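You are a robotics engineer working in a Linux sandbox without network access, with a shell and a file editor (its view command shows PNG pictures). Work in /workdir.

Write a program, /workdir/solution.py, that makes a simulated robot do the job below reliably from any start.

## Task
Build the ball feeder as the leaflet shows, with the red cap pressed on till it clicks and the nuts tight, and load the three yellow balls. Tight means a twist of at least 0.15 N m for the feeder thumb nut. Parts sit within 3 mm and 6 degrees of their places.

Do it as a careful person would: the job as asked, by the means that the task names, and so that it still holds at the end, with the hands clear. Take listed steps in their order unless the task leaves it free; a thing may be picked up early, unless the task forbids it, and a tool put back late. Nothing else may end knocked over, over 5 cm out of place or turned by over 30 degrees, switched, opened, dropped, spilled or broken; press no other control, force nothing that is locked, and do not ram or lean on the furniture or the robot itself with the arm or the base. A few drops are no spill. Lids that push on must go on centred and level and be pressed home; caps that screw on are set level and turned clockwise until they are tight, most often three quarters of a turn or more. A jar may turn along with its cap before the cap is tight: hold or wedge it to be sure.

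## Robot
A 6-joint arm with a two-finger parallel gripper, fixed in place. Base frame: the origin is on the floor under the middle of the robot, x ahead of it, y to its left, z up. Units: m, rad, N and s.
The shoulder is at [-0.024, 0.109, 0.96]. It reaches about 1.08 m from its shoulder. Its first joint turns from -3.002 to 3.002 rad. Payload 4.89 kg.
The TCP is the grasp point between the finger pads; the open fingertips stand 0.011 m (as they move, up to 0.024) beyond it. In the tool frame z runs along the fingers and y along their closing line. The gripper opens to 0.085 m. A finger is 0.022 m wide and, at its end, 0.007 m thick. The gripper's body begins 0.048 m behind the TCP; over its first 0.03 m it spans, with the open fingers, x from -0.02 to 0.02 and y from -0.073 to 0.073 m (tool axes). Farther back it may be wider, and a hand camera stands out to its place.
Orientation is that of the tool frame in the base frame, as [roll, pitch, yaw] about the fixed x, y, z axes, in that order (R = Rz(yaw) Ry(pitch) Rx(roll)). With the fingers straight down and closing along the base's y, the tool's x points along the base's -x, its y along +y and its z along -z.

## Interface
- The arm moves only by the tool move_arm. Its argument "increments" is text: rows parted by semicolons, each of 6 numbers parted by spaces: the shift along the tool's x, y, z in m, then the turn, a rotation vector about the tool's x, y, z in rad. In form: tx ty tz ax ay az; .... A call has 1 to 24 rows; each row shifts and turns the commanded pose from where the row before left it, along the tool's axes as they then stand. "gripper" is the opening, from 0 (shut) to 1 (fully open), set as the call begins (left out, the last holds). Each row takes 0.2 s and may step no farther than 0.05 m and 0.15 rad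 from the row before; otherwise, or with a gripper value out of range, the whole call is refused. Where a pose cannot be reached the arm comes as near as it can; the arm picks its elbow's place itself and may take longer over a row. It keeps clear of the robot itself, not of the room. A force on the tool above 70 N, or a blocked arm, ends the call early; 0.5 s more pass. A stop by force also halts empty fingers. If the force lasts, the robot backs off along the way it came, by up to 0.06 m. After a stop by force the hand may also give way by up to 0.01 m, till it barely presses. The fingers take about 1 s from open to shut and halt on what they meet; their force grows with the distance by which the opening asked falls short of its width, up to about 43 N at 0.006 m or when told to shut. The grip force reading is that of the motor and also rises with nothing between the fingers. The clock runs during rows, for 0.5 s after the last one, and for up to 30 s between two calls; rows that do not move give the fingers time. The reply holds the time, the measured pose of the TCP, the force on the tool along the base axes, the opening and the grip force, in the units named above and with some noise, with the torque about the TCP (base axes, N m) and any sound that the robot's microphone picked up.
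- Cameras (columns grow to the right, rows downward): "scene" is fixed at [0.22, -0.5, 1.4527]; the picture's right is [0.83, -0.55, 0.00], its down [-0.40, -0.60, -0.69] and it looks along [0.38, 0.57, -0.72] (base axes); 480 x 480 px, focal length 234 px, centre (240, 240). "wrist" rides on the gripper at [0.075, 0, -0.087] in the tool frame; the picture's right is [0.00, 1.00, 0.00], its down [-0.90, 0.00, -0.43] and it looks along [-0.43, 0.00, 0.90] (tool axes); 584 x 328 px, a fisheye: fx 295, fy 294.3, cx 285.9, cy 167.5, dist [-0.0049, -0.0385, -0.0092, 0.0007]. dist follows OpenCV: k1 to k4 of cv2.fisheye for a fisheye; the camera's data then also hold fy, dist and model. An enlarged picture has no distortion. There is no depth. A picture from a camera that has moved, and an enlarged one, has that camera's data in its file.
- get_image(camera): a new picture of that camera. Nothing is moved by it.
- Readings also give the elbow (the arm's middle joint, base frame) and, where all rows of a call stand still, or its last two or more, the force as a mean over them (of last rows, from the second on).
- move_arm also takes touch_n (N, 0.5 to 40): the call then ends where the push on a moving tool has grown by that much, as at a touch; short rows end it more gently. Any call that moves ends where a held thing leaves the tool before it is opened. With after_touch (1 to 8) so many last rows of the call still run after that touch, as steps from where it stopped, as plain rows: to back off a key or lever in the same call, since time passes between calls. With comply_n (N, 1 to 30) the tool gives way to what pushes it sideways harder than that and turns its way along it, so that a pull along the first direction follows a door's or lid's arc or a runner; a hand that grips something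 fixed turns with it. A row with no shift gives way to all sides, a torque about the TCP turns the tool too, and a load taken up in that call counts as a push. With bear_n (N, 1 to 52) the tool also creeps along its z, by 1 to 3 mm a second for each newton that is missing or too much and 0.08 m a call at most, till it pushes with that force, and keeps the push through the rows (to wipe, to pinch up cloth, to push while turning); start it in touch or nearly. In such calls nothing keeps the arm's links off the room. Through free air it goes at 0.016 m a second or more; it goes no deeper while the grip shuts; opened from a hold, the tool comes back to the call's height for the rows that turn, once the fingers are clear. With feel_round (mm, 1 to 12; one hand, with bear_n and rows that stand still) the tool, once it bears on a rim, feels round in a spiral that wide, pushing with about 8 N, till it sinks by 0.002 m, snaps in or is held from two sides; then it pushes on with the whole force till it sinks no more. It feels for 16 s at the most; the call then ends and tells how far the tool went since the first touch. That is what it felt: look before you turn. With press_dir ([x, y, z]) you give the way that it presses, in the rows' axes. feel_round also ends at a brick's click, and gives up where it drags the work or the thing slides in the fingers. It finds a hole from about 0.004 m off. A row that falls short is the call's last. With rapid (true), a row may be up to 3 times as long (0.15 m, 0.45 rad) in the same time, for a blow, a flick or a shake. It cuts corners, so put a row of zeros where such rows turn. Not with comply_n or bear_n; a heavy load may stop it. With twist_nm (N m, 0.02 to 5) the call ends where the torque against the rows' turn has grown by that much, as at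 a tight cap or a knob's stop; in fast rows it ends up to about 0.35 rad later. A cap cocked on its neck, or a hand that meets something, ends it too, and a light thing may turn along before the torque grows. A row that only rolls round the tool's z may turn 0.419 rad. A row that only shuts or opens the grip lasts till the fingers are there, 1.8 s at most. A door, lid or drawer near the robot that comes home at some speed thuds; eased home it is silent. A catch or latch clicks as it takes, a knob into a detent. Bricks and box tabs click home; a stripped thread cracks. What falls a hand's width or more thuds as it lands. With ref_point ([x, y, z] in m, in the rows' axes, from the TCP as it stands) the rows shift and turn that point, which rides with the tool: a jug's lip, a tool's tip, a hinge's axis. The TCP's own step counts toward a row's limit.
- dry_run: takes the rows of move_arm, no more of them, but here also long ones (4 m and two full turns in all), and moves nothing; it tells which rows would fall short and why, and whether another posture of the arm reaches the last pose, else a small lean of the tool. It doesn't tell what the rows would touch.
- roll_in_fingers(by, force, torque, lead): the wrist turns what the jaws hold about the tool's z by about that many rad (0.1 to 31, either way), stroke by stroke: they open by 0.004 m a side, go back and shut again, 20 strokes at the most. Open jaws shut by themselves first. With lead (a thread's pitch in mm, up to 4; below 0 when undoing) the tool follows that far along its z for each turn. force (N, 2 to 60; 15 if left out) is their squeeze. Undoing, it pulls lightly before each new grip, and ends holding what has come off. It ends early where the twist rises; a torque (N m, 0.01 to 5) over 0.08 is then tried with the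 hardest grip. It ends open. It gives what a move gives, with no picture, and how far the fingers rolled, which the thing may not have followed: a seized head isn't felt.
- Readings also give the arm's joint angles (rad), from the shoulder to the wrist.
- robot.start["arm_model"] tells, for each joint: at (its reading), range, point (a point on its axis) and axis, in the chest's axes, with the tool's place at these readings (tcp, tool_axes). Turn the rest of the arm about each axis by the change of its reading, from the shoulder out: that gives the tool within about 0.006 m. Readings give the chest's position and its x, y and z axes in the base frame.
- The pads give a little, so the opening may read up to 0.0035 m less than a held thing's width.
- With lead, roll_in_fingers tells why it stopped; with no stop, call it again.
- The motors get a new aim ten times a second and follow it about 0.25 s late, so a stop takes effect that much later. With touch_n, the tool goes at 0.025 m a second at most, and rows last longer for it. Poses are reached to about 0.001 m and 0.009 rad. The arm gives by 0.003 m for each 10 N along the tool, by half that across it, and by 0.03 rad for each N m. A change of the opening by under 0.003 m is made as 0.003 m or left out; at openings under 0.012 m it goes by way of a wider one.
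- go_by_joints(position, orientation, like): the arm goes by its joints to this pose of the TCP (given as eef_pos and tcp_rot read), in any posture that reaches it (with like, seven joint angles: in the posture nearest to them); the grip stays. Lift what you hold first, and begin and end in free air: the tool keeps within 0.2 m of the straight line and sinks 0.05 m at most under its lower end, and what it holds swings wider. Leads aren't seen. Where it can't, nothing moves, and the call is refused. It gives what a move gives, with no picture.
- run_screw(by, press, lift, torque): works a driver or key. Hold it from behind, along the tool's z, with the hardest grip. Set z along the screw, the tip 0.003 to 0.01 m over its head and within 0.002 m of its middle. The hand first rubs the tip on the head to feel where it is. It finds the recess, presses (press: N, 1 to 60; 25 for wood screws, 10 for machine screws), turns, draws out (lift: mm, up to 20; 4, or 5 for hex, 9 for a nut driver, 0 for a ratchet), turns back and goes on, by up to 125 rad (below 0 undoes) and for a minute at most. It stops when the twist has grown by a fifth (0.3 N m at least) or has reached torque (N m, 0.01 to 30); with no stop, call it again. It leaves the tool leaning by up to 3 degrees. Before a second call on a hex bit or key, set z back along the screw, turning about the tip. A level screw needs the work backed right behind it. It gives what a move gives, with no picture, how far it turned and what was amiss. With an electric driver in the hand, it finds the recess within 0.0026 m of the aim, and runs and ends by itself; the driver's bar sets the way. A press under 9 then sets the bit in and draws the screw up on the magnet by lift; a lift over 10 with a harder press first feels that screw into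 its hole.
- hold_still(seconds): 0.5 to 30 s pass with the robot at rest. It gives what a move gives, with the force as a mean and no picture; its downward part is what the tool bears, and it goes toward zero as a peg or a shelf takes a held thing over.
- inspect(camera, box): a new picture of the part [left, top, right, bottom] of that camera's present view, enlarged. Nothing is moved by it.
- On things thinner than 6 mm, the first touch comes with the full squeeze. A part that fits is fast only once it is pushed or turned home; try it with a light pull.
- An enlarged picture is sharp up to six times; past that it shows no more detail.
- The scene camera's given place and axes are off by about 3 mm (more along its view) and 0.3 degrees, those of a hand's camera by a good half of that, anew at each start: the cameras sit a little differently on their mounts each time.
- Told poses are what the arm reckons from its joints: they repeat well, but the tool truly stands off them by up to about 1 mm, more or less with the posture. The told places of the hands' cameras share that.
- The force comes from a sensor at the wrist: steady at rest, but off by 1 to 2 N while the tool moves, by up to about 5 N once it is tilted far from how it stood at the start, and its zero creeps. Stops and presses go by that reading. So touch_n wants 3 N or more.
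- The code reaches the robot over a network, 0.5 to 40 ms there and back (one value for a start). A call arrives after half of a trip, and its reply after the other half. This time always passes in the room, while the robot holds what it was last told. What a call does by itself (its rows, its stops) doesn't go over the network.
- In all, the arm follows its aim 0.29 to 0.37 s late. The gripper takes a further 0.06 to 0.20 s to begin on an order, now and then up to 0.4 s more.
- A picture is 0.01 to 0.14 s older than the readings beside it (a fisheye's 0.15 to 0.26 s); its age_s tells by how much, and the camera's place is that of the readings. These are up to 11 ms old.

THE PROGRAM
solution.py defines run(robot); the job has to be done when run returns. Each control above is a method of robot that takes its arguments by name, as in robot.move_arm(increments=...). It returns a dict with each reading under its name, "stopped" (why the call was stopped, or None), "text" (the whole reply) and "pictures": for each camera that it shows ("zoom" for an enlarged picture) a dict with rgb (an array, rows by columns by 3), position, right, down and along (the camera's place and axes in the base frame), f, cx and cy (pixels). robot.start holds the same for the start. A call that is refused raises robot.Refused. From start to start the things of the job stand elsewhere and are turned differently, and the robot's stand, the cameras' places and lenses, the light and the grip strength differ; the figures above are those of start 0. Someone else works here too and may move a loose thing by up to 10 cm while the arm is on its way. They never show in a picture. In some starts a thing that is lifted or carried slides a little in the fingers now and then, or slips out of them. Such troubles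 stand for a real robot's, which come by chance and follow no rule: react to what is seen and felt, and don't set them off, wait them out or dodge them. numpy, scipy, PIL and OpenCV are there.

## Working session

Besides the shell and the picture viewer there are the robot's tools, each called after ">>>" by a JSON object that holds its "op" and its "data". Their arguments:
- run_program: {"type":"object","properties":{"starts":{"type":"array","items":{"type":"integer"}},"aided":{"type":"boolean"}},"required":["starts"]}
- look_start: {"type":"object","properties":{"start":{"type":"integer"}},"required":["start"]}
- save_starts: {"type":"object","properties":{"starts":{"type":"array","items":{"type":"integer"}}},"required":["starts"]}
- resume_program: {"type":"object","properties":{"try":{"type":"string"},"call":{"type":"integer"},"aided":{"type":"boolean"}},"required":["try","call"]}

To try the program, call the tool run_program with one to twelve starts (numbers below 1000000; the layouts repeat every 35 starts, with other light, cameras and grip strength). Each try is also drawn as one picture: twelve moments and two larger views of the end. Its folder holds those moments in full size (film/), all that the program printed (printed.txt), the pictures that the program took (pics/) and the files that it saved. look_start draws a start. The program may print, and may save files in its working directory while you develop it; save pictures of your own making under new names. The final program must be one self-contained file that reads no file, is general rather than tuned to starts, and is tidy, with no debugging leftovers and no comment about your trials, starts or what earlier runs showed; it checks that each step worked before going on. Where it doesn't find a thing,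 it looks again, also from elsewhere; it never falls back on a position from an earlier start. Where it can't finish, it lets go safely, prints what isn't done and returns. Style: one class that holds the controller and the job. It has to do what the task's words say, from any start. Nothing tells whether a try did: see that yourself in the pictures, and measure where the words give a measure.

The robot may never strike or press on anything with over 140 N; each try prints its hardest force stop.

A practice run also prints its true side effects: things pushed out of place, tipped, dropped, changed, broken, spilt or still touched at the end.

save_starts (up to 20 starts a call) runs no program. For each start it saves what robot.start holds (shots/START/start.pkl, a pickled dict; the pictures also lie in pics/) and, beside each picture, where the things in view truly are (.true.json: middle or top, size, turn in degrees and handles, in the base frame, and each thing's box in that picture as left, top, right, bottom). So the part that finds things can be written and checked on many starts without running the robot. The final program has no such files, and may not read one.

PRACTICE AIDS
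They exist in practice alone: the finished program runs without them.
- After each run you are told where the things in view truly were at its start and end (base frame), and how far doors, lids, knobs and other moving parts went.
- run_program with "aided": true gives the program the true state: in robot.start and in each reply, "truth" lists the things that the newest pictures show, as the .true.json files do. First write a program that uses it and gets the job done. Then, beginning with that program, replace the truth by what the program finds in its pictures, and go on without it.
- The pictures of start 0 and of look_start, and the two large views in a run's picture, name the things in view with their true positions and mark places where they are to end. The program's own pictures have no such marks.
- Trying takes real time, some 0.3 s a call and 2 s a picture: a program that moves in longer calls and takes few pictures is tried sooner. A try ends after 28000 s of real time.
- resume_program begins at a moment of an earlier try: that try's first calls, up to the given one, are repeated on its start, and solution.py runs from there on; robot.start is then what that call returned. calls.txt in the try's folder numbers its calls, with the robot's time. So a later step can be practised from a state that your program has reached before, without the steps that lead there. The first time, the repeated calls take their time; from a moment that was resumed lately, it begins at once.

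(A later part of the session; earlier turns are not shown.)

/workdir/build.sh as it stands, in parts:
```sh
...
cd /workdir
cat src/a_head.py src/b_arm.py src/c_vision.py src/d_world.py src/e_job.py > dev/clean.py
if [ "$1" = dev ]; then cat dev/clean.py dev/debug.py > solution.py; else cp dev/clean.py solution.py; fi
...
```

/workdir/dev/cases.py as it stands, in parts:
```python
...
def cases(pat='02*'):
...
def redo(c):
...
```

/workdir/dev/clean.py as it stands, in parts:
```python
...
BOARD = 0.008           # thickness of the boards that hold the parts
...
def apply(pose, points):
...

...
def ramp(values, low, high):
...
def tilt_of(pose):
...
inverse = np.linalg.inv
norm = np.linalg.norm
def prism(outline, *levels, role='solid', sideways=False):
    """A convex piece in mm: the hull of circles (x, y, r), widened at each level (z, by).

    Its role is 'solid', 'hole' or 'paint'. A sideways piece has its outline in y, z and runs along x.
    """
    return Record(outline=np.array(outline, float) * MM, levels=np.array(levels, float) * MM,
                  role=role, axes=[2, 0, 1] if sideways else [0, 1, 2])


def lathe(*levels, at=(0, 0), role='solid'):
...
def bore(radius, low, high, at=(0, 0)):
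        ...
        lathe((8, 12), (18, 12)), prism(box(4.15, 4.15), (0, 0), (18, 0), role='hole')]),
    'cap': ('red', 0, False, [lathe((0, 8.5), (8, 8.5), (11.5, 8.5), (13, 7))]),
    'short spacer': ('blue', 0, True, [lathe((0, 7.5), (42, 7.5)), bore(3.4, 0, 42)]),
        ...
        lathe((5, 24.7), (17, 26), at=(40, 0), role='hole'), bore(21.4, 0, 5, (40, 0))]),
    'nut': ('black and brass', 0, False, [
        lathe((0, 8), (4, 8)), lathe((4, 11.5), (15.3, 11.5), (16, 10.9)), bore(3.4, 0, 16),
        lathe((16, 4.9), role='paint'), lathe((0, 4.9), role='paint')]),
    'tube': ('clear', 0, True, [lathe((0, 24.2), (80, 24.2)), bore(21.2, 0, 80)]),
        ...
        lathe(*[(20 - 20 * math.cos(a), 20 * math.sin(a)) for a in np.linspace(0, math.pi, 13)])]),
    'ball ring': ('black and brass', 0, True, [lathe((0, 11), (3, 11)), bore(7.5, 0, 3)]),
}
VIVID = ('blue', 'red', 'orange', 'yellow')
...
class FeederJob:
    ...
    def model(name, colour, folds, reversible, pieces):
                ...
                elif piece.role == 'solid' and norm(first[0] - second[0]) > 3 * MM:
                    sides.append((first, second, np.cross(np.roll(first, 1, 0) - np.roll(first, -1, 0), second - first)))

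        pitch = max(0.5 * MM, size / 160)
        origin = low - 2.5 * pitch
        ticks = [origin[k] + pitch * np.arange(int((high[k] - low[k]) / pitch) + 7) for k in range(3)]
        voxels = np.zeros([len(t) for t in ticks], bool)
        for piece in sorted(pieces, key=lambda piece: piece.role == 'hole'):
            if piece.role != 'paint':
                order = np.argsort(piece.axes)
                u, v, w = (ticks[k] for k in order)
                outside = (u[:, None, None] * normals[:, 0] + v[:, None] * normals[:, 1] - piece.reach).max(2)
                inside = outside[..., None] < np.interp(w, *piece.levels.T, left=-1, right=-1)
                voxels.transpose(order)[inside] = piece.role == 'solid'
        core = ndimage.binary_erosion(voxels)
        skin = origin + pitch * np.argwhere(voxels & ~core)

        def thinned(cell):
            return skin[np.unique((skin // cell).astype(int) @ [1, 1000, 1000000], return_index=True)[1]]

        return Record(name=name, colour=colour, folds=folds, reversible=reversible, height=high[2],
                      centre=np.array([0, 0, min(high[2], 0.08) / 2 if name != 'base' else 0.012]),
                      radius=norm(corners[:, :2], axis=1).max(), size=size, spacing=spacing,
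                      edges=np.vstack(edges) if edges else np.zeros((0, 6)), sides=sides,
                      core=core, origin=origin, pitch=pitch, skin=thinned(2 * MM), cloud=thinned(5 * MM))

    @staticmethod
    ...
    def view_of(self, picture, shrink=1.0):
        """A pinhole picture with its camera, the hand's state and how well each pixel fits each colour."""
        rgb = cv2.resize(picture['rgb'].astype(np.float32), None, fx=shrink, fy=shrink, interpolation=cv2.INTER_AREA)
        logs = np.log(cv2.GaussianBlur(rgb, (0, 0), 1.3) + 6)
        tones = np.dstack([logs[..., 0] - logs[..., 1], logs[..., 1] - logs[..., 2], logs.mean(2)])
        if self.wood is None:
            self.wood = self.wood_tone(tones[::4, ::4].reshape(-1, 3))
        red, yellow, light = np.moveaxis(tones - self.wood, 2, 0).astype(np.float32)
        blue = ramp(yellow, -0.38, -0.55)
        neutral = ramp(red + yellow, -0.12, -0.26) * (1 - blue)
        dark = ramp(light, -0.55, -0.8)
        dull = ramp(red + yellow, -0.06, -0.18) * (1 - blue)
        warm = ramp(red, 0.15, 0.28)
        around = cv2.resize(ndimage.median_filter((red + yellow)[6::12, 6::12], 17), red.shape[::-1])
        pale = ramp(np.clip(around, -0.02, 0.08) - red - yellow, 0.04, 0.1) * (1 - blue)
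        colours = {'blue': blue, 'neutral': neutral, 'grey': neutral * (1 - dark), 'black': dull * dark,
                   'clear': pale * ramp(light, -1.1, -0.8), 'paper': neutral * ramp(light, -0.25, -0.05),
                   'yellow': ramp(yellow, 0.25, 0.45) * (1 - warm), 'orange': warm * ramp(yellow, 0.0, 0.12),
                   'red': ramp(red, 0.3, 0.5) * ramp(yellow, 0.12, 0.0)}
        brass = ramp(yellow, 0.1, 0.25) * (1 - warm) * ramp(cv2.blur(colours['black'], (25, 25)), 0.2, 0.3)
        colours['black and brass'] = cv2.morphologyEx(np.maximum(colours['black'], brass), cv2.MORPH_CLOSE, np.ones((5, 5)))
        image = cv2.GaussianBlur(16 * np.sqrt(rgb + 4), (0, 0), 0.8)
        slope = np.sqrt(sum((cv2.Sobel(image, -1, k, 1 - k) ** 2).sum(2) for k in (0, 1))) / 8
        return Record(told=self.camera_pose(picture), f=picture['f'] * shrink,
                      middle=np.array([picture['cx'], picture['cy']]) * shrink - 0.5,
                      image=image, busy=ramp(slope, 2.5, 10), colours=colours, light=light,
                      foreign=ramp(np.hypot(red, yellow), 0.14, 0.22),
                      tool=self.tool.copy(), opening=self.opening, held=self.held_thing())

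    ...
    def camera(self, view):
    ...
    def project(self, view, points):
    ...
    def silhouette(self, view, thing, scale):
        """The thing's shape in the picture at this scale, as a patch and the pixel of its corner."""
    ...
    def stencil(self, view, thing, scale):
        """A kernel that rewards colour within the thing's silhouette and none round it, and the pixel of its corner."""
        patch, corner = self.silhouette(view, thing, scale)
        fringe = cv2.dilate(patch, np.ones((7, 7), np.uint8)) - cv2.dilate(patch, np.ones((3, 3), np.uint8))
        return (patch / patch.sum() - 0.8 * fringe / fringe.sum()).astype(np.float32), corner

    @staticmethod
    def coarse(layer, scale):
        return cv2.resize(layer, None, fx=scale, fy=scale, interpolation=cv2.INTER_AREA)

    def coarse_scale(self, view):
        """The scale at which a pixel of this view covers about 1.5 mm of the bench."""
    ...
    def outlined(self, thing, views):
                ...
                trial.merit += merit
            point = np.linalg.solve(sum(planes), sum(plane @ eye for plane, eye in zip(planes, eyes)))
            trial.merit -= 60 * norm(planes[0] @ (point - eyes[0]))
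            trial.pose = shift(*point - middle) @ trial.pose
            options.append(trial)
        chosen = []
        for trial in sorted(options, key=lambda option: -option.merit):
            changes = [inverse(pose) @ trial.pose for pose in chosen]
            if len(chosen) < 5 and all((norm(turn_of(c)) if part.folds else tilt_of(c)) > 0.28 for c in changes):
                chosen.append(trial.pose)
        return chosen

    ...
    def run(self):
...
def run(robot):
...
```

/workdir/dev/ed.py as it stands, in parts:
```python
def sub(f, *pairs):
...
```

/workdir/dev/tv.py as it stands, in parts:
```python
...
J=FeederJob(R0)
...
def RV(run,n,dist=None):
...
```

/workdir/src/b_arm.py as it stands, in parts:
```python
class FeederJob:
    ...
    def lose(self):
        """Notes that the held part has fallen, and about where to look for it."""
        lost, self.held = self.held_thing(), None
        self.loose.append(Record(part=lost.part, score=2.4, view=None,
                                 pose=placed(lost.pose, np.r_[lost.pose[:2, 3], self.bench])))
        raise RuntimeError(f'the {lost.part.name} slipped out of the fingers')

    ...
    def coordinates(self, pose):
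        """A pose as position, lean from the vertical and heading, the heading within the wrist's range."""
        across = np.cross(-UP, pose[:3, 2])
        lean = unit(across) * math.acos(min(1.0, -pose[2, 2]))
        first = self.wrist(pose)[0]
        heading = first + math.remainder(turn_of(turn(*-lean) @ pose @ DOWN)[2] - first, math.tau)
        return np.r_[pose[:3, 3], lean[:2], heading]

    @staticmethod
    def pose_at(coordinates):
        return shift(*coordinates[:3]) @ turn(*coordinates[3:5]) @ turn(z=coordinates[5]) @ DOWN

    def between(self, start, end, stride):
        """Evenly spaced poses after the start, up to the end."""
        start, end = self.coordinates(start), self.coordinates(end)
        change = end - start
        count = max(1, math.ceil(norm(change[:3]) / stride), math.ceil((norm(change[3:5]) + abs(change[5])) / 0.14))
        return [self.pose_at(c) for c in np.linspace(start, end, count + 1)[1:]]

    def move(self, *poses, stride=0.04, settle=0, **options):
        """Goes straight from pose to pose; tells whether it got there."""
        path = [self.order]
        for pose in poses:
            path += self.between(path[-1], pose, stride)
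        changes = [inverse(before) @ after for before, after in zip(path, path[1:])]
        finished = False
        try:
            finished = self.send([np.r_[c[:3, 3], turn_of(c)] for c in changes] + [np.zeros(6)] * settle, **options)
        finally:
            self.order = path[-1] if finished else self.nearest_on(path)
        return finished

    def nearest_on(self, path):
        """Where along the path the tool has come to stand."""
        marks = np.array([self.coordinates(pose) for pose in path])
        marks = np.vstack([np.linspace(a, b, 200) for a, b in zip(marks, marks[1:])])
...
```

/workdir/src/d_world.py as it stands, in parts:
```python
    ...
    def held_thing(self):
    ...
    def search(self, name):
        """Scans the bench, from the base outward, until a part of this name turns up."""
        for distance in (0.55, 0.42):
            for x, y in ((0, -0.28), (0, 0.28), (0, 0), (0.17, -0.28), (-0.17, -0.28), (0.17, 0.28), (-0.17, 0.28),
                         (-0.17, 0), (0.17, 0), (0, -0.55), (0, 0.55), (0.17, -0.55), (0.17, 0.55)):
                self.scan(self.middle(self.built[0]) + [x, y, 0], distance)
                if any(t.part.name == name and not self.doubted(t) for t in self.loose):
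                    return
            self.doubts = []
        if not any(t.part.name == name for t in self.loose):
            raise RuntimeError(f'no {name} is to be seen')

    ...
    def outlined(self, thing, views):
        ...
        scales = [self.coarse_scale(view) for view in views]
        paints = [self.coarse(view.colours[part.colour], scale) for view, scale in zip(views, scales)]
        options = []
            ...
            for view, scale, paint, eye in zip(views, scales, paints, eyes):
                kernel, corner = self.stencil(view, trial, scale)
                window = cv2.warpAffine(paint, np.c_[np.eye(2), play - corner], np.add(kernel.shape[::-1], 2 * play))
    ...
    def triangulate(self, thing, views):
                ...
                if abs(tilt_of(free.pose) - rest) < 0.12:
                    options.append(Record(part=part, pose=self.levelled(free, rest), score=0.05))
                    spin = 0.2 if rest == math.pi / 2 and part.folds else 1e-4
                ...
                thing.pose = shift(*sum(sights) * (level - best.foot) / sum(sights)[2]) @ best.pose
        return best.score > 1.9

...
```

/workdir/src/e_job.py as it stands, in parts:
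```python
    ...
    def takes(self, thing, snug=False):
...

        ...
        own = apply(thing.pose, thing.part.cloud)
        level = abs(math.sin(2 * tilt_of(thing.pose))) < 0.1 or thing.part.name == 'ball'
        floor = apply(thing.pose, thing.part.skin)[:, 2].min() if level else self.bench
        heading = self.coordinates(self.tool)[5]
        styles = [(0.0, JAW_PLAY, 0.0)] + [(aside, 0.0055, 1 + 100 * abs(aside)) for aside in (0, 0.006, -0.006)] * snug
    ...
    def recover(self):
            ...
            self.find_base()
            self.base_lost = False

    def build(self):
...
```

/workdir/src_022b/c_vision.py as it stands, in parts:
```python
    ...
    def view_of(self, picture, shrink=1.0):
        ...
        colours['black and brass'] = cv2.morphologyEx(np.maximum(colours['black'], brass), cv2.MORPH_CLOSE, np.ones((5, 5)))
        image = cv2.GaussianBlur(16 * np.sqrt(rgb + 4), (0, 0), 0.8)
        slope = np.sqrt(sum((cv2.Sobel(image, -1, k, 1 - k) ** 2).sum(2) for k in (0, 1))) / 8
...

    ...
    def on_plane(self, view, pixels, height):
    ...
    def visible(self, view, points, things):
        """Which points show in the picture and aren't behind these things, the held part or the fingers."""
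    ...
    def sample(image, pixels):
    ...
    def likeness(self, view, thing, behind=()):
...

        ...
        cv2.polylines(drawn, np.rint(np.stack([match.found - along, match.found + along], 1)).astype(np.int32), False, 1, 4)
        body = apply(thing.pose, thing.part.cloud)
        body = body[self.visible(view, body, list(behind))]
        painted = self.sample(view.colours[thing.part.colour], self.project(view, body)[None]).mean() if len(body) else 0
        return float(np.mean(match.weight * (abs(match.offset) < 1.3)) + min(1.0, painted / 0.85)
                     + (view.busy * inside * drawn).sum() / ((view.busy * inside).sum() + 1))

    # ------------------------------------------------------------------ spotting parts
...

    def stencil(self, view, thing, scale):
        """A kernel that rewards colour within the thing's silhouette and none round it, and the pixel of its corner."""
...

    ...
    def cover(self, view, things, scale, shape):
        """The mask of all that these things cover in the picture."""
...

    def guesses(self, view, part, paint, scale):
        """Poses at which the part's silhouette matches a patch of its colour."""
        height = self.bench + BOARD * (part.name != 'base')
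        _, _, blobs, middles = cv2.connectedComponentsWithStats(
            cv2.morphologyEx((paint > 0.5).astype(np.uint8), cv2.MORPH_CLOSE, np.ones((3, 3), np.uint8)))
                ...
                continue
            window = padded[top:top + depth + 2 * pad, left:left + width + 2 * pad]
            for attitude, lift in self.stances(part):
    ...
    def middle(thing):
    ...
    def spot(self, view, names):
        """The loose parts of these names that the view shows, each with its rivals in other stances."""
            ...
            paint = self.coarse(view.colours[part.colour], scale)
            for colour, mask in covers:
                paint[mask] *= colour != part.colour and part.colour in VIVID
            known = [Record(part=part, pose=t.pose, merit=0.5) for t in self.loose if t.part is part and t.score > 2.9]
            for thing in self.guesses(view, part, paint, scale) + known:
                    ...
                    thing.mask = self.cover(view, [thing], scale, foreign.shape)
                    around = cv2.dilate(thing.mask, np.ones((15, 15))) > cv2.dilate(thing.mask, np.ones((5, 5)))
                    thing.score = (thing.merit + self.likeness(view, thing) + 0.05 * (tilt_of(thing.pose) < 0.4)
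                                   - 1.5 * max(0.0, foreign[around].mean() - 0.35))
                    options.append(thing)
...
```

View /tmp/a.png

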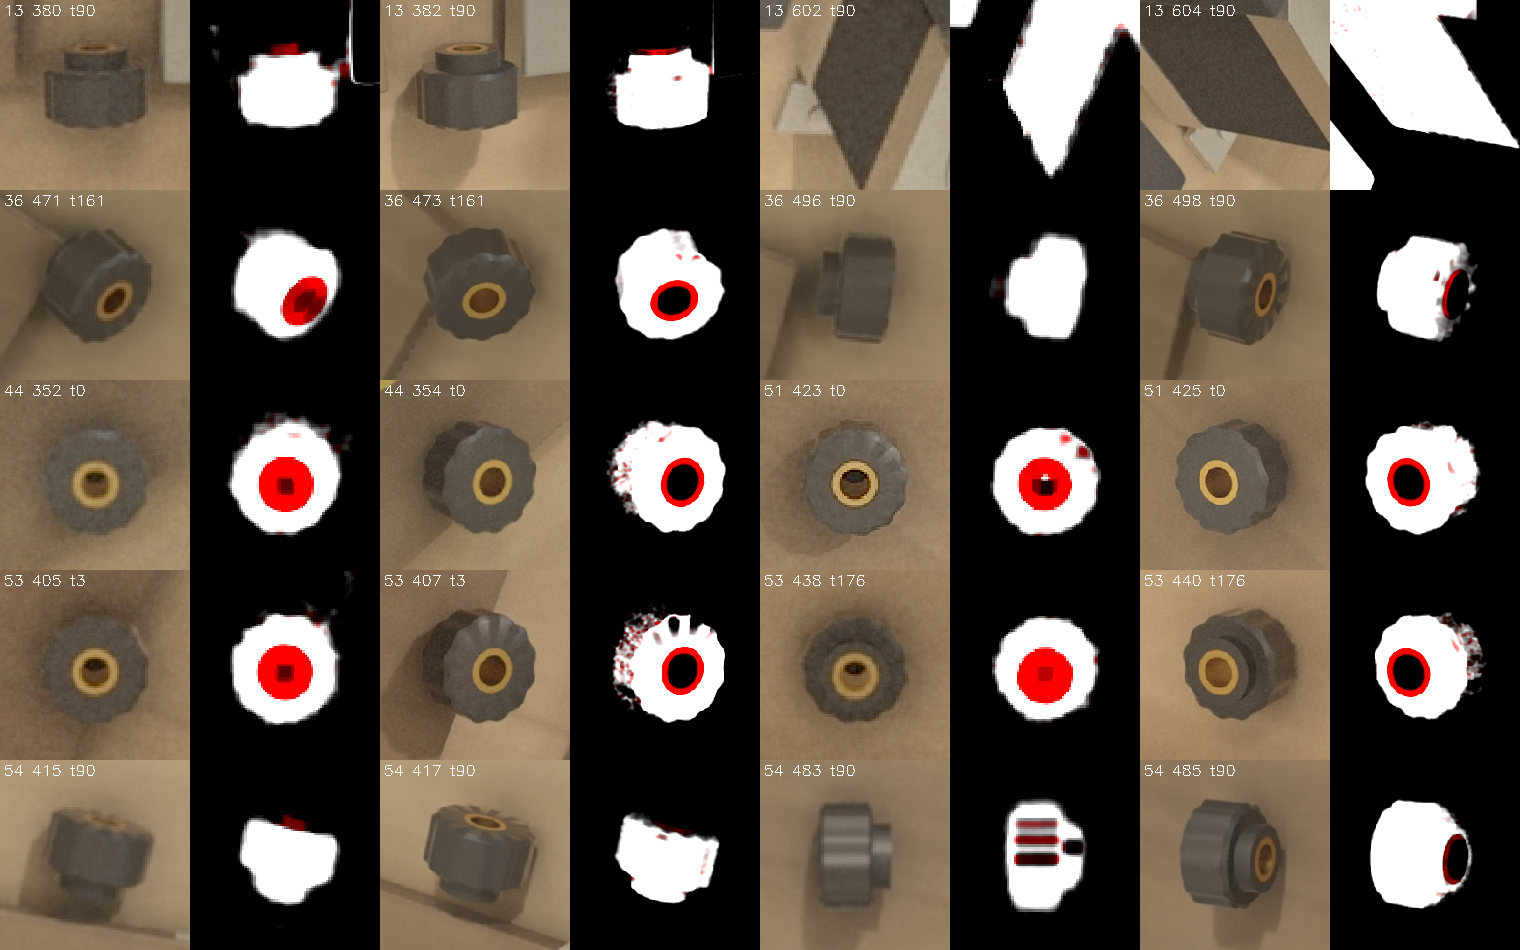

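```bash
cd /workdir && cp dev/clean.py /tmp/clean_before.py && cat > /tmp/e4.py <<'EOF'
exec(open('/workdir/dev/ed.py').read())
sub('a_head.py',"Its role is 'solid', 'hole' or 'paint'. A sideways piece","Its role is 'solid', 'hole', 'paint' or, if of another colour, 'inlay'.\n    A sideways piece",
 "'nut': ('black and brass', 0","'nut': ('black', 0","lathe((16, 4.9), role='paint'), lathe((0, 4.9), role='paint')","lathe((16, 4.9), role='inlay'), lathe((0, 4.9), role='inlay')",
 "'ball ring': ('black and brass',","'ball ring': ('black',",
 "[lathe((0, 8.5), (8, 8.5), (11.5, 8.5), (13, 7))]","[lathe((0, 8.5), (8, 8.5), (11.5, 8.5), (13, 7)), bore(2.8, 0, 7)]")
sub('c_vision.py',"if piece.role != 'paint':","if piece.role in ('solid', 'hole'):",
 "sides=sides,\n","sides=sides,\n                      inlays=[piece.rims[0] for piece in pieces if piece.role == 'inlay'],\n",
 """        brass = ramp(yellow, 0.1, 0.25) * (1 - warm) * ramp(cv2.blur(colours['black'], (25, 25)), 0.2, 0.3)
        colours['black and brass'] = cv2.morphologyEx(np.maximum(colours['black'], brass), cv2.MORPH_CLOSE, np.ones((5, 5)))
""","",
 """        patch, corner = self.silhouette(view, thing, scale)
        fringe =""","""        patch, corner = self.silhouette(view, thing, scale)
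        eye = apply(inverse(thing.pose), self.camera(view)[:3, 3])
        for rim in thing.part.inlays:
            if (eye[2] - rim[0, 2]) * (rim[0, 2] - thing.part.centre[2]) > 0:
                pixels = (self.project(view, apply(thing.pose, rim[::8])) + 0.5) * scale - 0.5 - corner
                cv2.fillConvexPoly(patch, np.int32(16 * pixels), 0, shift=4)
        fringe =""")
sub('d_world.py',"len(chosen) < 5","len(chosen) < 10")
EOF
python3 /tmp/e4.py && ./build.sh dev && cat > /tmp/t6.py <<'EOF'
exec(open('/workdir/dev/cases.py').read())
L=lambda *a:None
def contrast(v,t):
    s=J.coarse_scale(v); k,c=J.stencil(v,t,s); p=J.coarse(v.colours[t.part.colour],s)
    return (cv2.warpAffine(p,np.c_[np.eye(2),-c].astype(float),k.shape[::-1])*k).sum()
for c in cases():
    if c.name in('nut','cap') and not (c.run.endswith('53') and c.b>460) and not (c.run.endswith('13') and 430<c.b<600):
        t0=time.time(); t,a,b=redo(c)
        print(c.run,c.b,c.name,c.tilt,c.like,'|','none' if t is None else '%s %5.1f %.2f contrast %.2f %.2f'%('ok' if t.ok else 'NO',np.degrees(tilt_of(t.pose)),t.likeness,contrast(a,t),contrast(b,t)))
EOF
python3 /tmp/t6.py
```

```text
1700 solution.py
021_start0 190 cap 0.0 2.9 | ok   0.0 2.90 contrast 0.90 0.87
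021_start0 326 nut 2.5 2.64 | ok   2.3 2.48 contrast 0.84 0.84
021_start0 358 nut 0.0 2.38 | ok   0.0 2.26 contrast 0.72 0.75
021_start0 390 nut 0.0 2.54 | ok   0.0 2.41 contrast 0.78 0.79
021_start13 190 cap 0.0 2.81 | ok   0.0 2.81 contrast 0.93 0.87
021_start13 300 nut 0.0 2.65 | ok   3.0 2.49 contrast 0.86 0.84
021_start13 332 nut 0.0 2.63 | ok   0.0 2.49 contrast 0.84 0.85
021_start13 362 nut 0.0 2.56 | ok   0.0 2.39 contrast 0.79 0.76
021_start13 382 nut 90.0 2.21 | ok  90.0 2.38 contrast 0.74 0.78
021_start13 389 nut 82.1 2.27 | ok  90.0 2.36 contrast 0.75 0.80
021_start13 417 nut 90.0 2.38 | ok  90.0 2.37 contrast 0.73 0.77
021_start13 428 nut 80.4 2.28 | ok  90.0 2.34 contrast 0.79 0.77
021_start13 604 nut 90.0 2.22 | ok  90.0 2.22 contrast 0.66 0.66
021_start13 615 nut 101.0 2.15 | ok  90.0 2.15 contrast 0.55 0.56
021_start13 620 nut 90.0 2.07 | ok  90.0 1.97 contrast 0.45 0.44
021_start15 245 cap 0.0 2.88 | ok   0.0 2.89 contrast 0.92 0.89
021_start15 361 nut 0.0 2.47 | ok   0.0 2.39 contrast 0.78 0.65
021_start15 371 nut 0.0 2.34 | ok   0.0 2.24 contrast 0.77 0.42
021_start15 402 nut 0.0 2.64 | ok   0.0 2.58 contrast 0.87 0.79
021_start15 434 nut 0.0 2.55 | ok   0.0 2.48 contrast 0.78 0.77
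021_start7 199 cap 0.0 2.94 | ok   0.0 2.94 contrast 0.92 0.89
021_start7 288 nut 0.0 2.62 | ok   0.0 2.46 contrast 0.79 0.86
022_start36 211 cap 0.0 2.78 | ok   0.0 2.78 contrast 0.88 0.88
022_start36 418 nut 0.0 2.62 | ok   0.0 2.46 contrast 0.78 0.81
022_start36 447 nut 0.0 2.65 | ok   0.0 2.51 contrast 0.82 0.83
022_start36 473 nut 161.0 2.08 | ok  44.7 2.46 contrast 0.77 0.84
022_start36 484 nut 164.5 2.06 | ok  45.3 2.52 contrast 0.76 0.82
022_start36 498 nut 90.0 2.38 | ok  90.0 2.36 contrast 0.83 0.73
022_start36 509 nut 90.0 2.39 | ok  90.0 2.37 contrast 0.81 0.72
022_start36 533 nut 0.0 2.69 | ok   0.0 2.53 contrast 0.81 0.81
022_start42 212 cap 0.0 2.89 | ok   0.0 2.90 contrast 0.89 0.89
022_start42 357 nut 0.0 2.72 | ok   2.4 2.57 contrast 0.87 0.86
022_start42 384 nut 0.0 2.74 | ok   0.0 2.57 contrast 0.85 0.88
022_start42 410 nut 0.0 2.59 | ok   0.0 2.52 contrast 0.86 0.77
022_start44 220 cap 0.0 2.81 | ok   0.0 2.81 contrast 0.91 0.87
022_start44 354 nut 0.0 2.61 | ok   2.4 2.48 contrast 0.84 0.84
022_start44 381 nut 0.0 2.61 | ok   0.0 2.46 contrast 0.82 0.89
022_start44 409 nut 0.0 2.61 | ok   0.0 2.44 contrast 0.76 0.85
022_start46 199 cap 94.2 2.3 | ok  90.0 2.38 contrast 0.83 0.73
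022_start46 206 cap 90.0 2.33 | ok  90.0 2.49 contrast 0.81 0.76
022_start46 218 cap 82.4 2.17 | ok  90.0 2.29 contrast 0.78 0.73
022_start46 229 cap 88.4 2.18 | ok  90.0 2.32 contrast 0.75 0.71
022_start46 241 cap 90.0 2.5 | ok  90.0 2.58 contrast 0.81 0.77
022_start46 248 cap 90.0 2.47 | ok  90.0 2.57 contrast 0.86 0.75
022_start46 259 cap 90.0 2.66 | ok  90.0 2.66 contrast 0.81 0.75
022_start46 270 cap 90.0 2.57 | ok  90.0 2.58 contrast 0.82 0.77
022_start46 275 cap 90.0 2.56 | ok  90.0 2.58 contrast 0.82 0.77
022_start46 286 cap 90.0 2.56 | ok 103.4 2.41 contrast 0.86 0.84
022_start46 291 cap 90.0 2.58 | ok  90.0 2.60 contrast 0.81 0.77
022_start46 302 cap 105.7 2.26 | ok  98.8 2.41 contrast 0.89 0.85
022_start51 224 cap 0.0 2.86 | ok   0.0 2.84 contrast 0.90 0.89
022_start51 364 nut 0.0 2.63 | ok   0.0 2.48 contrast 0.82 0.85
022_start51 395 nut 0.0 2.69 | ok   0.0 2.48 contrast 0.85 0.86
022_start51 425 nut 0.0 2.63 | ok   0.0 2.49 contrast 0.80 0.86
022_start53 221 cap 1.7 2.79 | ok   0.0 2.77 contrast 0.92 0.87
022_start53 371 nut 0.0 2.59 | ok   0.0 2.41 contrast 0.82 0.80
022_start53 407 nut 2.8 2.49 | ok   0.0 2.44 contrast 0.82 0.72
022_start53 440 nut 176.0 2.39 | none
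022_start53 451 nut 176.2 2.38 | none
022_start53 456 nut 176.7 2.45 | none
022_start54 206 cap 0.0 2.86 | ok   0.0 2.86 contrast 0.94 0.89
022_start54 351 nut 0.0 2.62 | ok   0.0 2.42 contrast 0.86 0.85
022_start54 360 nut 0.0 2.62 | ok   0.0 2.46 contrast 0.87 0.82
022_start54 386 nut 0.0 2.68 | ok   1.9 2.46 contrast 0.82 0.81
022_start54 417 nut 90.0 2.26 | ok  94.3 2.26 contrast 0.75 0.72
022_start54 424 nut 90.0 2.23 | ok  90.0 2.22 contrast 0.73 0.69
022_start54 438 nut 90.0 1.3 | NO  90.0 1.54 contrast 0.39 -0.00
022_start54 443 nut 90.0 1.58 | NO  90.0 1.51 contrast 0.72 0.00
022_start54 448 nut 90.0 1.67 | NO  90.0 1.68 contrast 0.71 -0.00
022_start54 453 nut 90.0 2.26 | ok  93.8 2.26 contrast 0.77 0.72
022_start54 460 nut 93.9 2.3 | ok  90.0 2.26 contrast 0.72 0.71
022_start54 485 nut 90.0 2.33 | ok  90.0 2.31 contrast 0.66 0.88
022_start54 496 nut 90.0 2.35 | ok  90.0 2.31 contrast 0.68 0.86
022_start54 518 nut 95.0 2.25 | ok  90.0 2.28 contrast 0.82 0.78
022_start54 525 nut 90.0 2.33 | ok  90.0 2.33 contrast 0.81 0.80
022_start54 550 nut 0.0 2.65 | ok   0.0 2.46 contrast 0.80 0.83
```

```bash
cd /workdir && cat > /tmp/e5.py <<'EOF'
exec(open('/workdir/dev/ed.py').read())
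sub('c_vision.py',"""        body = apply(thing.pose, thing.part.cloud)
        body = body[self.visible(view, body, list(behind))]
        painted = self.sample(view.colours[thing.part.colour], self.project(view, body)[None]).mean() if len(body) else 0
        return float(np.mean(match.weight * (abs(match.offset) < 1.3)) + min(1.0, painted / 0.85)
                     + (view.busy * inside * drawn).sum() / ((view.busy * inside).sum() + 1))
""","""        return float(np.mean(match.weight * (abs(match.offset) < 1.3)) + self.painted(view, thing, behind)
                     + (view.busy * inside * drawn).sum() / ((view.busy * inside).sum() + 1))

    def painted(self, view, thing, behind=()):
        \"\"\"How much of what shows of the thing has its colour, from 0 to 1.\"\"\"
        body = apply(thing.pose, thing.part.cloud)
        body = body[self.visible(view, body, list(behind))]
        share = self.sample(view.colours[thing.part.colour], self.project(view, body)[None]).mean() if len(body) else 0
        return min(1.0, share / (0.72 if thing.part.inlays else 0.85))
""")
EOF
python3 /tmp/e5.py && ./build.sh dev && cat > /tmp/t7.py <<'EOF'
exec(open('/workdir/dev/cases.py').read())
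L=lambda *a:None
for c in cases():
    if c.name=='nut' and (c.run,c.b) in {('022_start53',440),('022_start53',451),('022_start53',407),('021_start13',604),('021_start13',615),('021_start15',371),('022_start54',417),('022_start36',473),('022_start44',409)}:
        v=RV(c.run,c.a); J.loose=[]
        print(c.run,c.b,[(n,[('%.2f %.2f t%.0f'%(t.score,t.merit,np.degrees(tilt_of(t.pose)))) for t in J.spot(v,[n]) if norm(J.middle(t)-c.mid)<.02]) for n in ('nut','ball ring')], 'rings', ['%.2f'%t.score for t in J.spot(v,['ball ring','nut']) if t.part.name=='ball ring'])
EOF
python3 /tmp/t7.py; grep -h "  scan" runs/022*/log.txt | grep -o "ball ring [0-9.]*" | awk '{print int($3*10)/10}' | sort -n | uniq -c
```

```text
1704 solution.py
021_start13 604 [('nut', ['2.84 0.67 t91']), ('ball ring', [])] rings []
021_start13 615 [('nut', ['2.92 0.61 t90']), ('ball ring', [])] rings []
021_start15 371 [('nut', ['3.39 0.77 t0']), ('ball ring', [])] rings ['3.24']
022_start36 473 [('nut', ['2.96 0.67 t179']), ('ball ring', ['2.50 0.68 t2'])] rings []
022_start44 409 [('nut', ['3.32 0.76 t178']), ('ball ring', ['3.11 0.94 t4'])] rings []
022_start53 407 [('nut', ['3.61 0.81 t10']), ('ball ring', ['3.01 0.96 t3'])] rings []
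022_start53 440 [('nut', ['3.11 0.71 t1']), ('ball ring', ['3.23 0.87 t4'])] rings ['3.23']
022_start53 451 [('nut', ['3.02 0.70 t1']), ('ball ring', ['3.31 0.87 t5'])] rings ['3.31']
022_start54 417 [('nut', ['3.11 0.72 t94']), ('ball ring', ['2.59 0.44 t2'])] rings []
      4 2.4
      1 2.5
      1 2.6
      2 2.7
      1 2.9
      2 3
      3 3.1
      8 3.2
     11 3.3
      6 3.4
      2 3.5
```

```bash
cd /workdir && cat > /tmp/t8.py <<'EOF'
exec(open('/workdir/dev/cases.py').read())
L=lambda *a:None
for f in sorted(glob.glob('/workdir/runs/02[12]*/log.txt')):
    k=0
    for l in open(f):
        m=re.match(r'  scan (\d+) .*ball ring',l)
        if m and k<3:
            k+=1
            v=RV(f.split('/')[-2],int(m[1])); J.loose=[]
            R=J.spot(v,['ball ring']); N=J.spot(v,['nut'])
            print(f.split('/')[-2],m[1],['ring %.2f nut %s'%(r.score,['%.2f'%t.score for t in N if norm(J.middle(t)-J.middle(r))<.015]) for r in R])
EOF
python3 /tmp/t8.py
```

```text
021_start0 16 ["ring 3.40 nut ['2.73']", "ring 3.00 nut ['3.49']", "ring 2.96 nut ['3.68']", "ring 2.74 nut ['3.26']", "ring 2.43 nut ['3.17']", 'ring 2.41 nut []']
021_start0 18 ["ring 3.36 nut ['3.55']", "ring 2.73 nut ['3.44']", "ring 2.56 nut ['3.28']", "ring 2.55 nut ['2.58']", 'ring 2.47 nut []', "ring 2.47 nut ['2.50']"]
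021_start0 420 ["ring 3.35 nut ['2.75']"]
021_start13 16 ["ring 3.48 nut ['2.80']", "ring 3.14 nut ['3.64']", "ring 2.95 nut ['3.30']", "ring 2.74 nut ['3.43']", "ring 2.49 nut ['3.05']"]
021_start13 257 ["ring 3.47 nut ['2.99']", "ring 2.73 nut ['3.63']"]
021_start13 360 ["ring 3.33 nut ['2.73']", "ring 3.00 nut ['3.49']"]
021_start15 16 ["ring 3.50 nut ['2.88']", "ring 3.18 nut ['3.32']", "ring 2.96 nut ['3.01']", "ring 2.93 nut ['3.39']", "ring 2.61 nut ['3.42']"]
021_start15 22 ['ring 3.43 nut []', 'ring 2.96 nut []', "ring 2.81 nut ['3.32']", "ring 2.51 nut ['3.05']"]
021_start15 174 ["ring 3.22 nut ['2.94']", "ring 2.91 nut ['3.47']", "ring 2.45 nut ['2.73']"]
021_start7 495 ['ring 2.89 nut []', 'ring 2.87 nut []', "ring 2.64 nut ['3.03']", "ring 2.64 nut ['3.17']", 'ring 2.58 nut []', "ring 2.46 nut ['2.77', '2.54']", 'ring 2.45 nut []', 'ring 2.44 nut []', "ring 2.42 nut ['2.58']"]
021_start7 501 ['ring 2.59 nut []', "ring 2.59 nut ['2.75']", "ring 2.54 nut ['2.96']"]
021_start7 524 ["ring 2.83 nut ['2.94']", "ring 2.68 nut ['3.04']", 'ring 2.59 nut []', 'ring 2.44 nut []']
022_start36 634 ["ring 3.32 nut ['3.10']"]
022_start36 659 ["ring 3.01 nut ['2.77']"]
022_start42 18 ["ring 3.26 nut ['3.85']", 'ring 2.95 nut []', 'ring 2.88 nut []', "ring 2.76 nut ['2.80']", "ring 2.73 nut ['3.38']", 'ring 2.54 nut []', "ring 2.53 nut ['3.33']"]
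022_start42 513 ["ring 3.10 nut ['2.96']"]
022_start42 539 ["ring 3.36 nut ['3.17']", "ring 3.29 nut ['3.14']"]
022_start44 16 ["ring 3.27 nut ['3.54']", "ring 3.22 nut ['2.44']", "ring 3.17 nut ['3.40']", "ring 2.77 nut ['3.33']", "ring 2.59 nut ['3.13']"]
022_start44 22 ["ring 3.40 nut ['2.94']", "ring 2.94 nut ['3.47']"]
022_start44 458 ["ring 3.30 nut ['3.11']"]
022_start46 16 ["ring 3.34 nut ['2.87']", "ring 3.17 nut ['3.45']", "ring 3.10 nut ['3.19']", "ring 3.02 nut ['3.47']", "ring 2.77 nut ['3.17']", "ring 2.53 nut ['2.51']"]
022_start46 22 ["ring 3.36 nut ['2.57']", "ring 2.93 nut ['3.43']", "ring 2.49 nut ['3.15']"]
022_start49 160 ["ring 3.15 nut ['3.51']", "ring 3.12 nut ['3.63']", 'ring 2.82 nut []', 'ring 2.79 nut []']
022_start49 292 ["ring 2.75 nut ['2.95']", "ring 2.66 nut ['2.88']", 'ring 2.63 nut []', "ring 2.58 nut ['2.77']", "ring 2.50 nut ['2.95']"]
022_start49 301 ['ring 2.69 nut []', 'ring 2.61 nut []', 'ring 2.46 nut []', "ring 2.43 nut ['3.07']", "ring 2.43 nut ['2.79']", 'ring 2.40 nut []']
022_start51 16 ["ring 3.41 nut ['3.53']", "ring 3.28 nut ['3.38']", 'ring 2.93 nut []', "ring 2.90 nut ['3.50']", "ring 2.69 nut ['2.94']", "ring 2.53 nut ['3.07']", "ring 2.41 nut ['2.42']"]
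022_start51 362 ["ring 3.48 nut ['3.12']", "ring 3.08 nut ['3.29']", "ring 3.02 nut ['3.38']", "ring 2.94 nut ['3.45']"]
022_start51 393 ["ring 3.30 nut ['3.15']", "ring 3.00 nut ['3.52']", "ring 2.94 nut ['3.25']"]
022_start53 16 ["ring 3.50 nut ['2.88']", "ring 3.44 nut ['3.14']", "ring 3.25 nut ['3.69']", "ring 2.79 nut ['3.53']", "ring 2.64 nut ['3.32']", "ring 2.53 nut ['3.27']", "ring 2.51 nut ['3.30']", 'ring 2.44 nut []']
022_start53 22 ["ring 3.45 nut ['2.89']", "ring 3.17 nut ['3.18']", "ring 2.99 nut ['3.52']", "ring 2.55 nut ['3.17']", "ring 2.53 nut ['3.18']"]
022_start53 247 ["ring 3.38 nut ['3.13']", "ring 2.96 nut ['3.43']", "ring 2.70 nut ['3.14']"]
022_start54 16 ["ring 3.40 nut ['2.69']", "ring 3.15 nut ['3.26']", "ring 2.69 nut ['3.21']", "ring 2.51 nut ['3.26']", "ring 2.40 nut ['2.78']"]
022_start54 234 ["ring 3.36 nut ['2.63']", "ring 2.92 nut ['3.40']", "ring 2.76 nut ['3.47']"]
022_start54 384 ["ring 3.03 nut ['2.53']", "ring 2.71 nut ['3.38']", "ring 2.49 nut ['3.21']"]
```

```bash
cd /workdir && cat > /tmp/e6.py <<'EOF'
exec(open('/workdir/dev/ed.py').read())
sub('a_head.py',"'nut': ('black', 0","'nut': ('black and brass', 0","'ball ring': ('black',","'ball ring': ('black and brass',","if of another colour, 'inlay'","if it is brass, 'inlay'")
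sub('c_vision.py',"        image = cv2.GaussianBlur(16","""        brass = ramp(yellow, 0.1, 0.25) * (1 - warm) * ramp(cv2.blur(colours['black'], (25, 25)), 0.2, 0.3)
        colours['black and brass'] = cv2.morphologyEx(np.maximum(colours['black'], brass), cv2.MORPH_CLOSE, np.ones((5, 5)))
        image = cv2.GaussianBlur(16""",
 "share / (0.72 if thing.part.inlays else 0.85))","share / 0.85)",
 "def stencil(self, view, thing, scale):","def stencil(self, view, thing, scale, inlays=()):",
 """\"\"\"A kernel that rewards colour within the thing's silhouette and none round it, and the pixel of its corner.\"\"\"""",
 """\"\"\"A kernel that rewards colour in the thing's silhouette and none round it or on these inlays, and its corner.\"\"\"""",
 "for rim in thing.part.inlays:","for rim in inlays:")
sub('d_world.py',"paints = [self.coarse(view.colours[part.colour], scale)","colour = 'black' if part.inlays else part.colour\n        paints = [self.coarse(view.colours[colour], scale)",
 "self.stencil(view, trial, scale)","self.stencil(view, trial, scale, part.inlays)")
EOF
python3 /tmp/e6.py && ./build.sh dev && cat > /tmp/t6.py <<'EOF'
exec(open('/workdir/dev/cases.py').read())
L=lambda *a:None
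def contrast(v,t):
    s=J.coarse_scale(v); m=J.cover(v,[t],s,J.coarse(v.light,s).shape); p=J.coarse(v.colours[t.part.colour],s); f=J.coarse(v.foreign,s)
    a=cv2.dilate(m,np.ones((15,15)))>cv2.dilate(m,np.ones((5,5)))
    return '%.2f/%.2f'%(p[a].mean(),f[a].mean())
for c in cases():
    if c.ok and (c.name=='nut' and (c.tilt>0 or c.like<2.5) and not (c.run.endswith('53') and c.b>460) and not (c.run.endswith('13') and 430<c.b<600) or c.name=='long spacer' and c.run[-1] in '0139'):
        t0=time.time(); t,a,b=redo(c)
        print(c.run,c.b,c.name,c.tilt,c.like,'|','none' if t is None else '%s %5.1f %.2f around %s %s'%('ok' if t.ok else 'NO',np.degrees(tilt_of(t.pose)),t.likeness,contrast(a,t),contrast(b,t)))
EOF
python3 /tmp/t6.py
```

```text
1707 solution.py
021_start0 72 long spacer 0.0 2.87 | ok   0.0 2.88 around 0.00/0.00 0.01/0.03
021_start0 97 long spacer 0.0 2.81 | ok   0.0 2.81 around 0.00/0.00 0.01/0.01
021_start0 117 long spacer 0.3 2.84 | ok   0.0 2.86 around 0.00/0.00 0.00/0.02
021_start0 326 nut 2.5 2.64 | ok   2.5 2.64 around 0.00/0.00 0.00/0.00
021_start0 358 nut 0.0 2.38 | ok   0.0 2.42 around 0.00/0.00 0.00/0.00
021_start13 76 long spacer 0.0 2.72 | ok   0.0 2.72 around 0.00/0.00 0.11/0.10
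021_start13 96 long spacer 0.0 2.77 | ok   0.0 2.77 around 0.00/0.00 0.00/0.02
021_start13 118 long spacer 0.0 2.77 | ok   0.0 2.77 around 0.00/0.00 0.00/0.04
021_start13 382 nut 90.0 2.21 | ok  90.0 2.42 around 0.01/0.11 0.00/0.13
021_start13 389 nut 82.1 2.27 | ok  90.0 2.38 around 0.01/0.11 0.00/0.13
021_start13 417 nut 90.0 2.38 | ok  90.0 2.39 around 0.01/0.09 0.00/0.12
021_start13 428 nut 80.4 2.28 | ok  90.0 2.36 around 0.01/0.12 0.00/0.12
021_start13 604 nut 90.0 2.22 | ok  90.0 2.22 around 0.22/0.42 0.37/0.48
021_start13 615 nut 101.0 2.15 | ok 101.0 2.15 around 0.44/0.39 0.42/0.37
021_start13 620 nut 90.0 2.07 | ok  90.0 2.11 around 0.32/0.44 0.39/0.48
021_start15 361 nut 0.0 2.47 | ok   0.0 2.59 around 0.00/0.00 0.01/0.07
021_start15 371 nut 0.0 2.34 | ok   0.0 2.43 around 0.00/0.00 0.01/0.18
022_start36 473 nut 161.0 2.08 | ok  44.6 2.56 around 0.00/0.00 0.00/0.00
022_start36 484 nut 164.5 2.06 | ok  45.1 2.62 around 0.00/0.00 0.00/0.00
022_start36 498 nut 90.0 2.38 | ok  90.0 2.38 around 0.00/0.00 0.00/0.00
022_start36 509 nut 90.0 2.39 | ok  90.0 2.39 around 0.00/0.00 0.00/0.00
022_start49 77 long spacer 0.0 2.78 | ok   0.0 2.78 around 0.00/0.00 0.09/0.08
022_start49 99 long spacer 0.0 2.85 | ok   0.0 2.85 around 0.00/0.00 0.00/0.07
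022_start49 114 long spacer 0.0 2.8 | ok   0.0 2.80 around 0.00/0.00 0.01/0.01
022_start49 137 long spacer 89.9 2.59 | ok  89.9 2.59 around 0.00/0.00 0.00/0.00
022_start49 149 long spacer 90.0 2.68 | ok  90.0 2.68 around 0.00/0.00 0.00/0.00
022_start49 166 long spacer 90.0 2.72 | ok  90.0 2.72 around 0.00/0.00 0.00/0.00
022_start49 189 long spacer 90.0 2.69 | ok  90.0 2.69 around 0.00/0.00 0.00/0.00
022_start49 202 long spacer 89.6 2.62 | ok  89.6 2.62 around 0.00/0.00 0.00/0.00
022_start49 296 long spacer 0.0 2.04 | ok   0.0 2.04 around 0.40/0.56 0.41/0.58
022_start49 307 long spacer 7.1 2.17 | ok   7.1 2.17 around 0.32/0.43 0.51/0.72
022_start49 312 long spacer 0.0 2.32 | ok   0.0 2.32 around 0.32/0.44 0.39/0.57
022_start49 323 long spacer 0.0 2.36 | ok   0.0 2.36 around 0.41/0.64 0.37/0.58
022_start51 85 long spacer 0.4 2.75 | ok   0.4 2.75 around 0.01/0.00 0.00/0.02
022_start51 115 long spacer 0.0 2.81 | ok   0.0 2.81 around 0.00/0.00 0.08/0.06
022_start51 142 long spacer 0.0 2.76 | ok   0.0 2.76 around 0.00/0.00 0.00/0.00
022_start53 81 long spacer 0.0 2.58 | ok   0.0 2.58 around 0.00/0.00 0.10/0.09
022_start53 105 long spacer 0.0 2.66 | ok   0.0 2.66 around 0.00/0.00 0.10/0.09
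022_start53 129 long spacer 0.0 2.7 | ok   0.0 2.70 around 0.00/0.00 0.00/0.04
022_start53 407 nut 2.8 2.49 | ok   0.0 2.60 around 0.00/0.00 0.00/0.00
022_start53 440 nut 176.0 2.39 | ok 176.0 2.39 around 0.00/0.00 0.00/0.00
022_start53 451 nut 176.2 2.38 | ok 176.2 2.38 around 0.00/0.00 0.00/0.00
022_start53 456 nut 176.7 2.45 | ok 176.5 2.48 around 0.00/0.00 0.00/0.00
022_start54 417 nut 90.0 2.26 | ok  90.0 2.26 around 0.00/0.00 0.00/0.00
022_start54 424 nut 90.0 2.23 | ok  90.0 2.23 around 0.00/0.00 0.00/0.00
022_start54 453 nut 90.0 2.26 | ok  90.0 2.26 around 0.00/0.00 0.00/0.00
022_start54 460 nut 93.9 2.3 | ok  93.9 2.30 around 0.00/0.00 0.00/0.00
022_start54 485 nut 90.0 2.33 | ok  90.0 2.34 around 0.00/0.00 0.00/0.00
022_start54 496 nut 90.0 2.35 | ok  90.0 2.35 around 0.00/0.00 0.00/0.00
022_start54 518 nut 95.0 2.25 | ok  95.0 2.25 around 0.00/0.00 0.00/0.00
022_start54 525 nut 90.0 2.33 | ok  90.0 2.33 around 0.00/0.00 0.00/0.00
```

```bash
cd /workdir && cat > /tmp/e7.py <<'EOF'
exec(open('/workdir/dev/ed.py').read())
sub('c_vision.py',"""                    around = cv2.dilate(thing.mask, np.ones((15, 15))) > cv2.dilate(thing.mask, np.ones((5, 5)))
""","","foreign[around].mean()","foreign[self.around(thing.mask)].mean()",
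"    def guesses(self","""    @staticmethod
    def around(mask):
        return cv2.dilate(mask, np.ones((15, 15))) > cv2.dilate(mask, np.ones((5, 5)))

    def blends_in(self, view, thing):
        \"\"\"How much of the thing's surroundings, the feeder apart, has the thing's own colour.\"\"\"
        scale = self.coarse_scale(view)
        paint = self.coarse(view.colours[thing.part.colour], scale)
        mask, feeder = (self.cover(view, things, scale, paint.shape) for things in ([thing], self.built))
        return (paint * (feeder == 0))[self.around(mask)].mean() if mask.any() else 1.0

    def level(self, view, pixel):
        \"\"\"The height of what a part that shows at this pixel would rest on: a floor of the feeder, or a board.\"\"\"
        for thing in self.built[::-1]:
            top = thing.pose[2, 3] + 0.006
            if thing.part.size > 0.11 and norm((self.on_plane(view, pixel, top) - thing.pose[:3, 3])[:2]) < 0.075:
                return top
        return self.bench + BOARD

    def guesses(self""",
"        height = self.bench + BOARD * (part.name != 'base')\n","",
"            window = padded[","            height = self.bench if part.name == 'base' else self.level(view, middle / scale)\n            window = padded[",
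"""            for colour, mask in covers:
                paint[mask] *= colour != part.colour and part.colour in VIVID
""","""            for colour, mask in covers:
                paint[mask] *= colour not in part.colour and (part.colour in VIVID or part.name in self.strays)
""")
sub('d_world.py',"score=0.05))","score=0.2 if part.size < 0.03 else 0.05))",
"return best.score > 1.9","blend = np.mean([self.blends_in(view, thing) for view in views])\n        return best.score - 3 * max(0.0, blend - 0.12) > 1.9",
"        for distance in (0.55, 0.42):\n","        self.strays.add(name)\n        for distance in (0.55, 0.42):\n")
sub('e_job.py',"""        level = abs(math.sin(2 * tilt_of(thing.pose))) < 0.1 or thing.part.name == 'ball'
        floor = apply(thing.pose, thing.part.skin)[:, 2].min() if level else self.bench
""","        floor = apply(thing.pose, thing.part.skin)[:, 2].min() - thing.part.pitch / 2\n")
sub('b_arm.py',"        self.base_lost = False\n","        self.strays = set()                 # the names of parts that may lie on the feeder itself\n        self.base_lost = False\n",
"        lost, self.held = self.held_thing(), None\n","        lost, self.held = self.held_thing(), None\n        self.strays.add(lost.part.name)\n")
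EOF
python3 /tmp/e7.py && ./build.sh dev && cat > /tmp/t6.py <<'EOF'
exec(open('/workdir/dev/cases.py').read())
L=lambda *a:None
import collections
R=collections.defaultdict(list)
for c in cases('022*'):
    if c.ok and not (c.run.endswith('53') and c.b>460):
        t,a,b=redo(c)
        if t is None: print('none',c); continue
        bl=np.mean([J.blends_in(v,t) for v in (a,b)]); R[c.name].append((t.likeness,bl))
        if not t.ok or norm(J.middle(t)-c.mid)>.0012 or abs(np.degrees(tilt_of(t.pose))-c.tilt)>2: print(c.run,c.b,c.name,c.tilt,c.like,'|','%s %5.1f %.2f blend %.2f'%('ok' if t.ok else 'NO',np.degrees(tilt_of(t.pose)),t.likeness,bl),(J.middle(t)-c.mid)*1000)
for k,v in R.items(): v=np.array(v); print(k,len(v),'like min %.2f med %.2f'%(v[:,0].min(),np.median(v[:,0])),'blend',np.sort(v[:,1])[-5:])
EOF
time python3 /tmp/t6.py
```

```text
1728 solution.py
022_start36 473 nut 161.0 2.08 | ok  44.6 2.56 blend 0.00 [-0.08 -0.95 -2.19]
022_start36 484 nut 164.5 2.06 | ok  45.1 2.62 blend 0.00 [-0.08 -0.89 -1.39]
022_start46 199 cap 94.2 2.3 | ok  90.0 2.53 blend 0.00 [-0.28  0.27  0.25]
022_start46 218 cap 82.4 2.17 | ok  90.0 2.44 blend 0.00 [ 0.24 -0.78  0.94]
022_start46 286 cap 90.0 2.56 | ok 103.4 2.41 blend 0.00 [ 0.79 -0.9  -0.05]
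022_start46 302 cap 105.7 2.26 | ok  98.8 2.41 blend 0.00 [-0.09 -0.37 -0.57]
022_start49 296 long spacer 0.0 2.04 | NO   0.0 2.04 blend 0.40 [ 0. -0. -0.]
022_start49 307 long spacer 7.1 2.17 | NO   7.1 2.17 blend 0.42 [-0.  0. -0.]
022_start49 312 long spacer 0.0 2.32 | NO   0.0 2.32 blend 0.36 [-0.  0. -0.]
022_start49 323 long spacer 0.0 2.36 | NO   0.0 2.36 blend 0.39 [-0. -0. -0.]
022_start53 407 nut 2.8 2.49 | ok   0.0 2.75 blend 0.00 [-0.36 -0.45  0.66]
022_start53 440 nut 176.0 2.39 | ok 180.0 2.53 blend 0.00 [ 0.2  -0.19 -0.49]
022_start53 451 nut 176.2 2.38 | ok 180.0 2.51 blend 0.00 [ 0.06 -0.09  0.09]
022_start53 456 nut 176.7 2.45 | ok 180.0 2.61 blend 0.00 [ 0.06 -0.09  0.08]
022_start54 460 nut 93.9 2.3 | ok  90.0 2.43 blend 0.00 [-0.02 -0.06  0.1 ]
022_start54 518 nut 95.0 2.25 | ok  90.0 2.38 blend 0.00 [ 1.03 -0.32 -3.05]
chute 8 like min 2.54 med 2.72 blend [0. 0. 0. 0. 0.]
motor 8 like min 2.60 med 2.64 blend [0. 0. 0. 0. 0.]
long spacer 33 like min 2.04 med 2.76 blend [0.06 0.36 0.39 0.4  0.42]
lower deck 7 like min 2.70 med 2.75 blend [0. 0. 0. 0. 0.]
pocket disc 9 like min 2.36 med 2.71 blend [0. 0. 0. 0. 0.]
cap 18 like min 2.41 med 2.73 blend [0. 0. 0. 0. 0.]
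short spacer 22 like min 2.70 med 2.83 blend [0.   0.   0.   0.   0.01]
tube 6 like min 2.01 med 2.44 blend [0.   0.   0.   0.   0.01]
top deck 7 like min 2.68 med 2.76 blend [0. 0. 0. 0. 0.]
nut 33 like min 2.38 med 2.75 blend [0. 0. 0. 0. 0.]
collar 6 like min 2.56 med 2.71 blend [0. 0. 0. 0. 0.]
ball 16 like min 2.83 med 2.90 blend [0.   0.   0.   0.   0.01]
real	5m42.113s
user	5m36.394s
sys	0m1.343s
```

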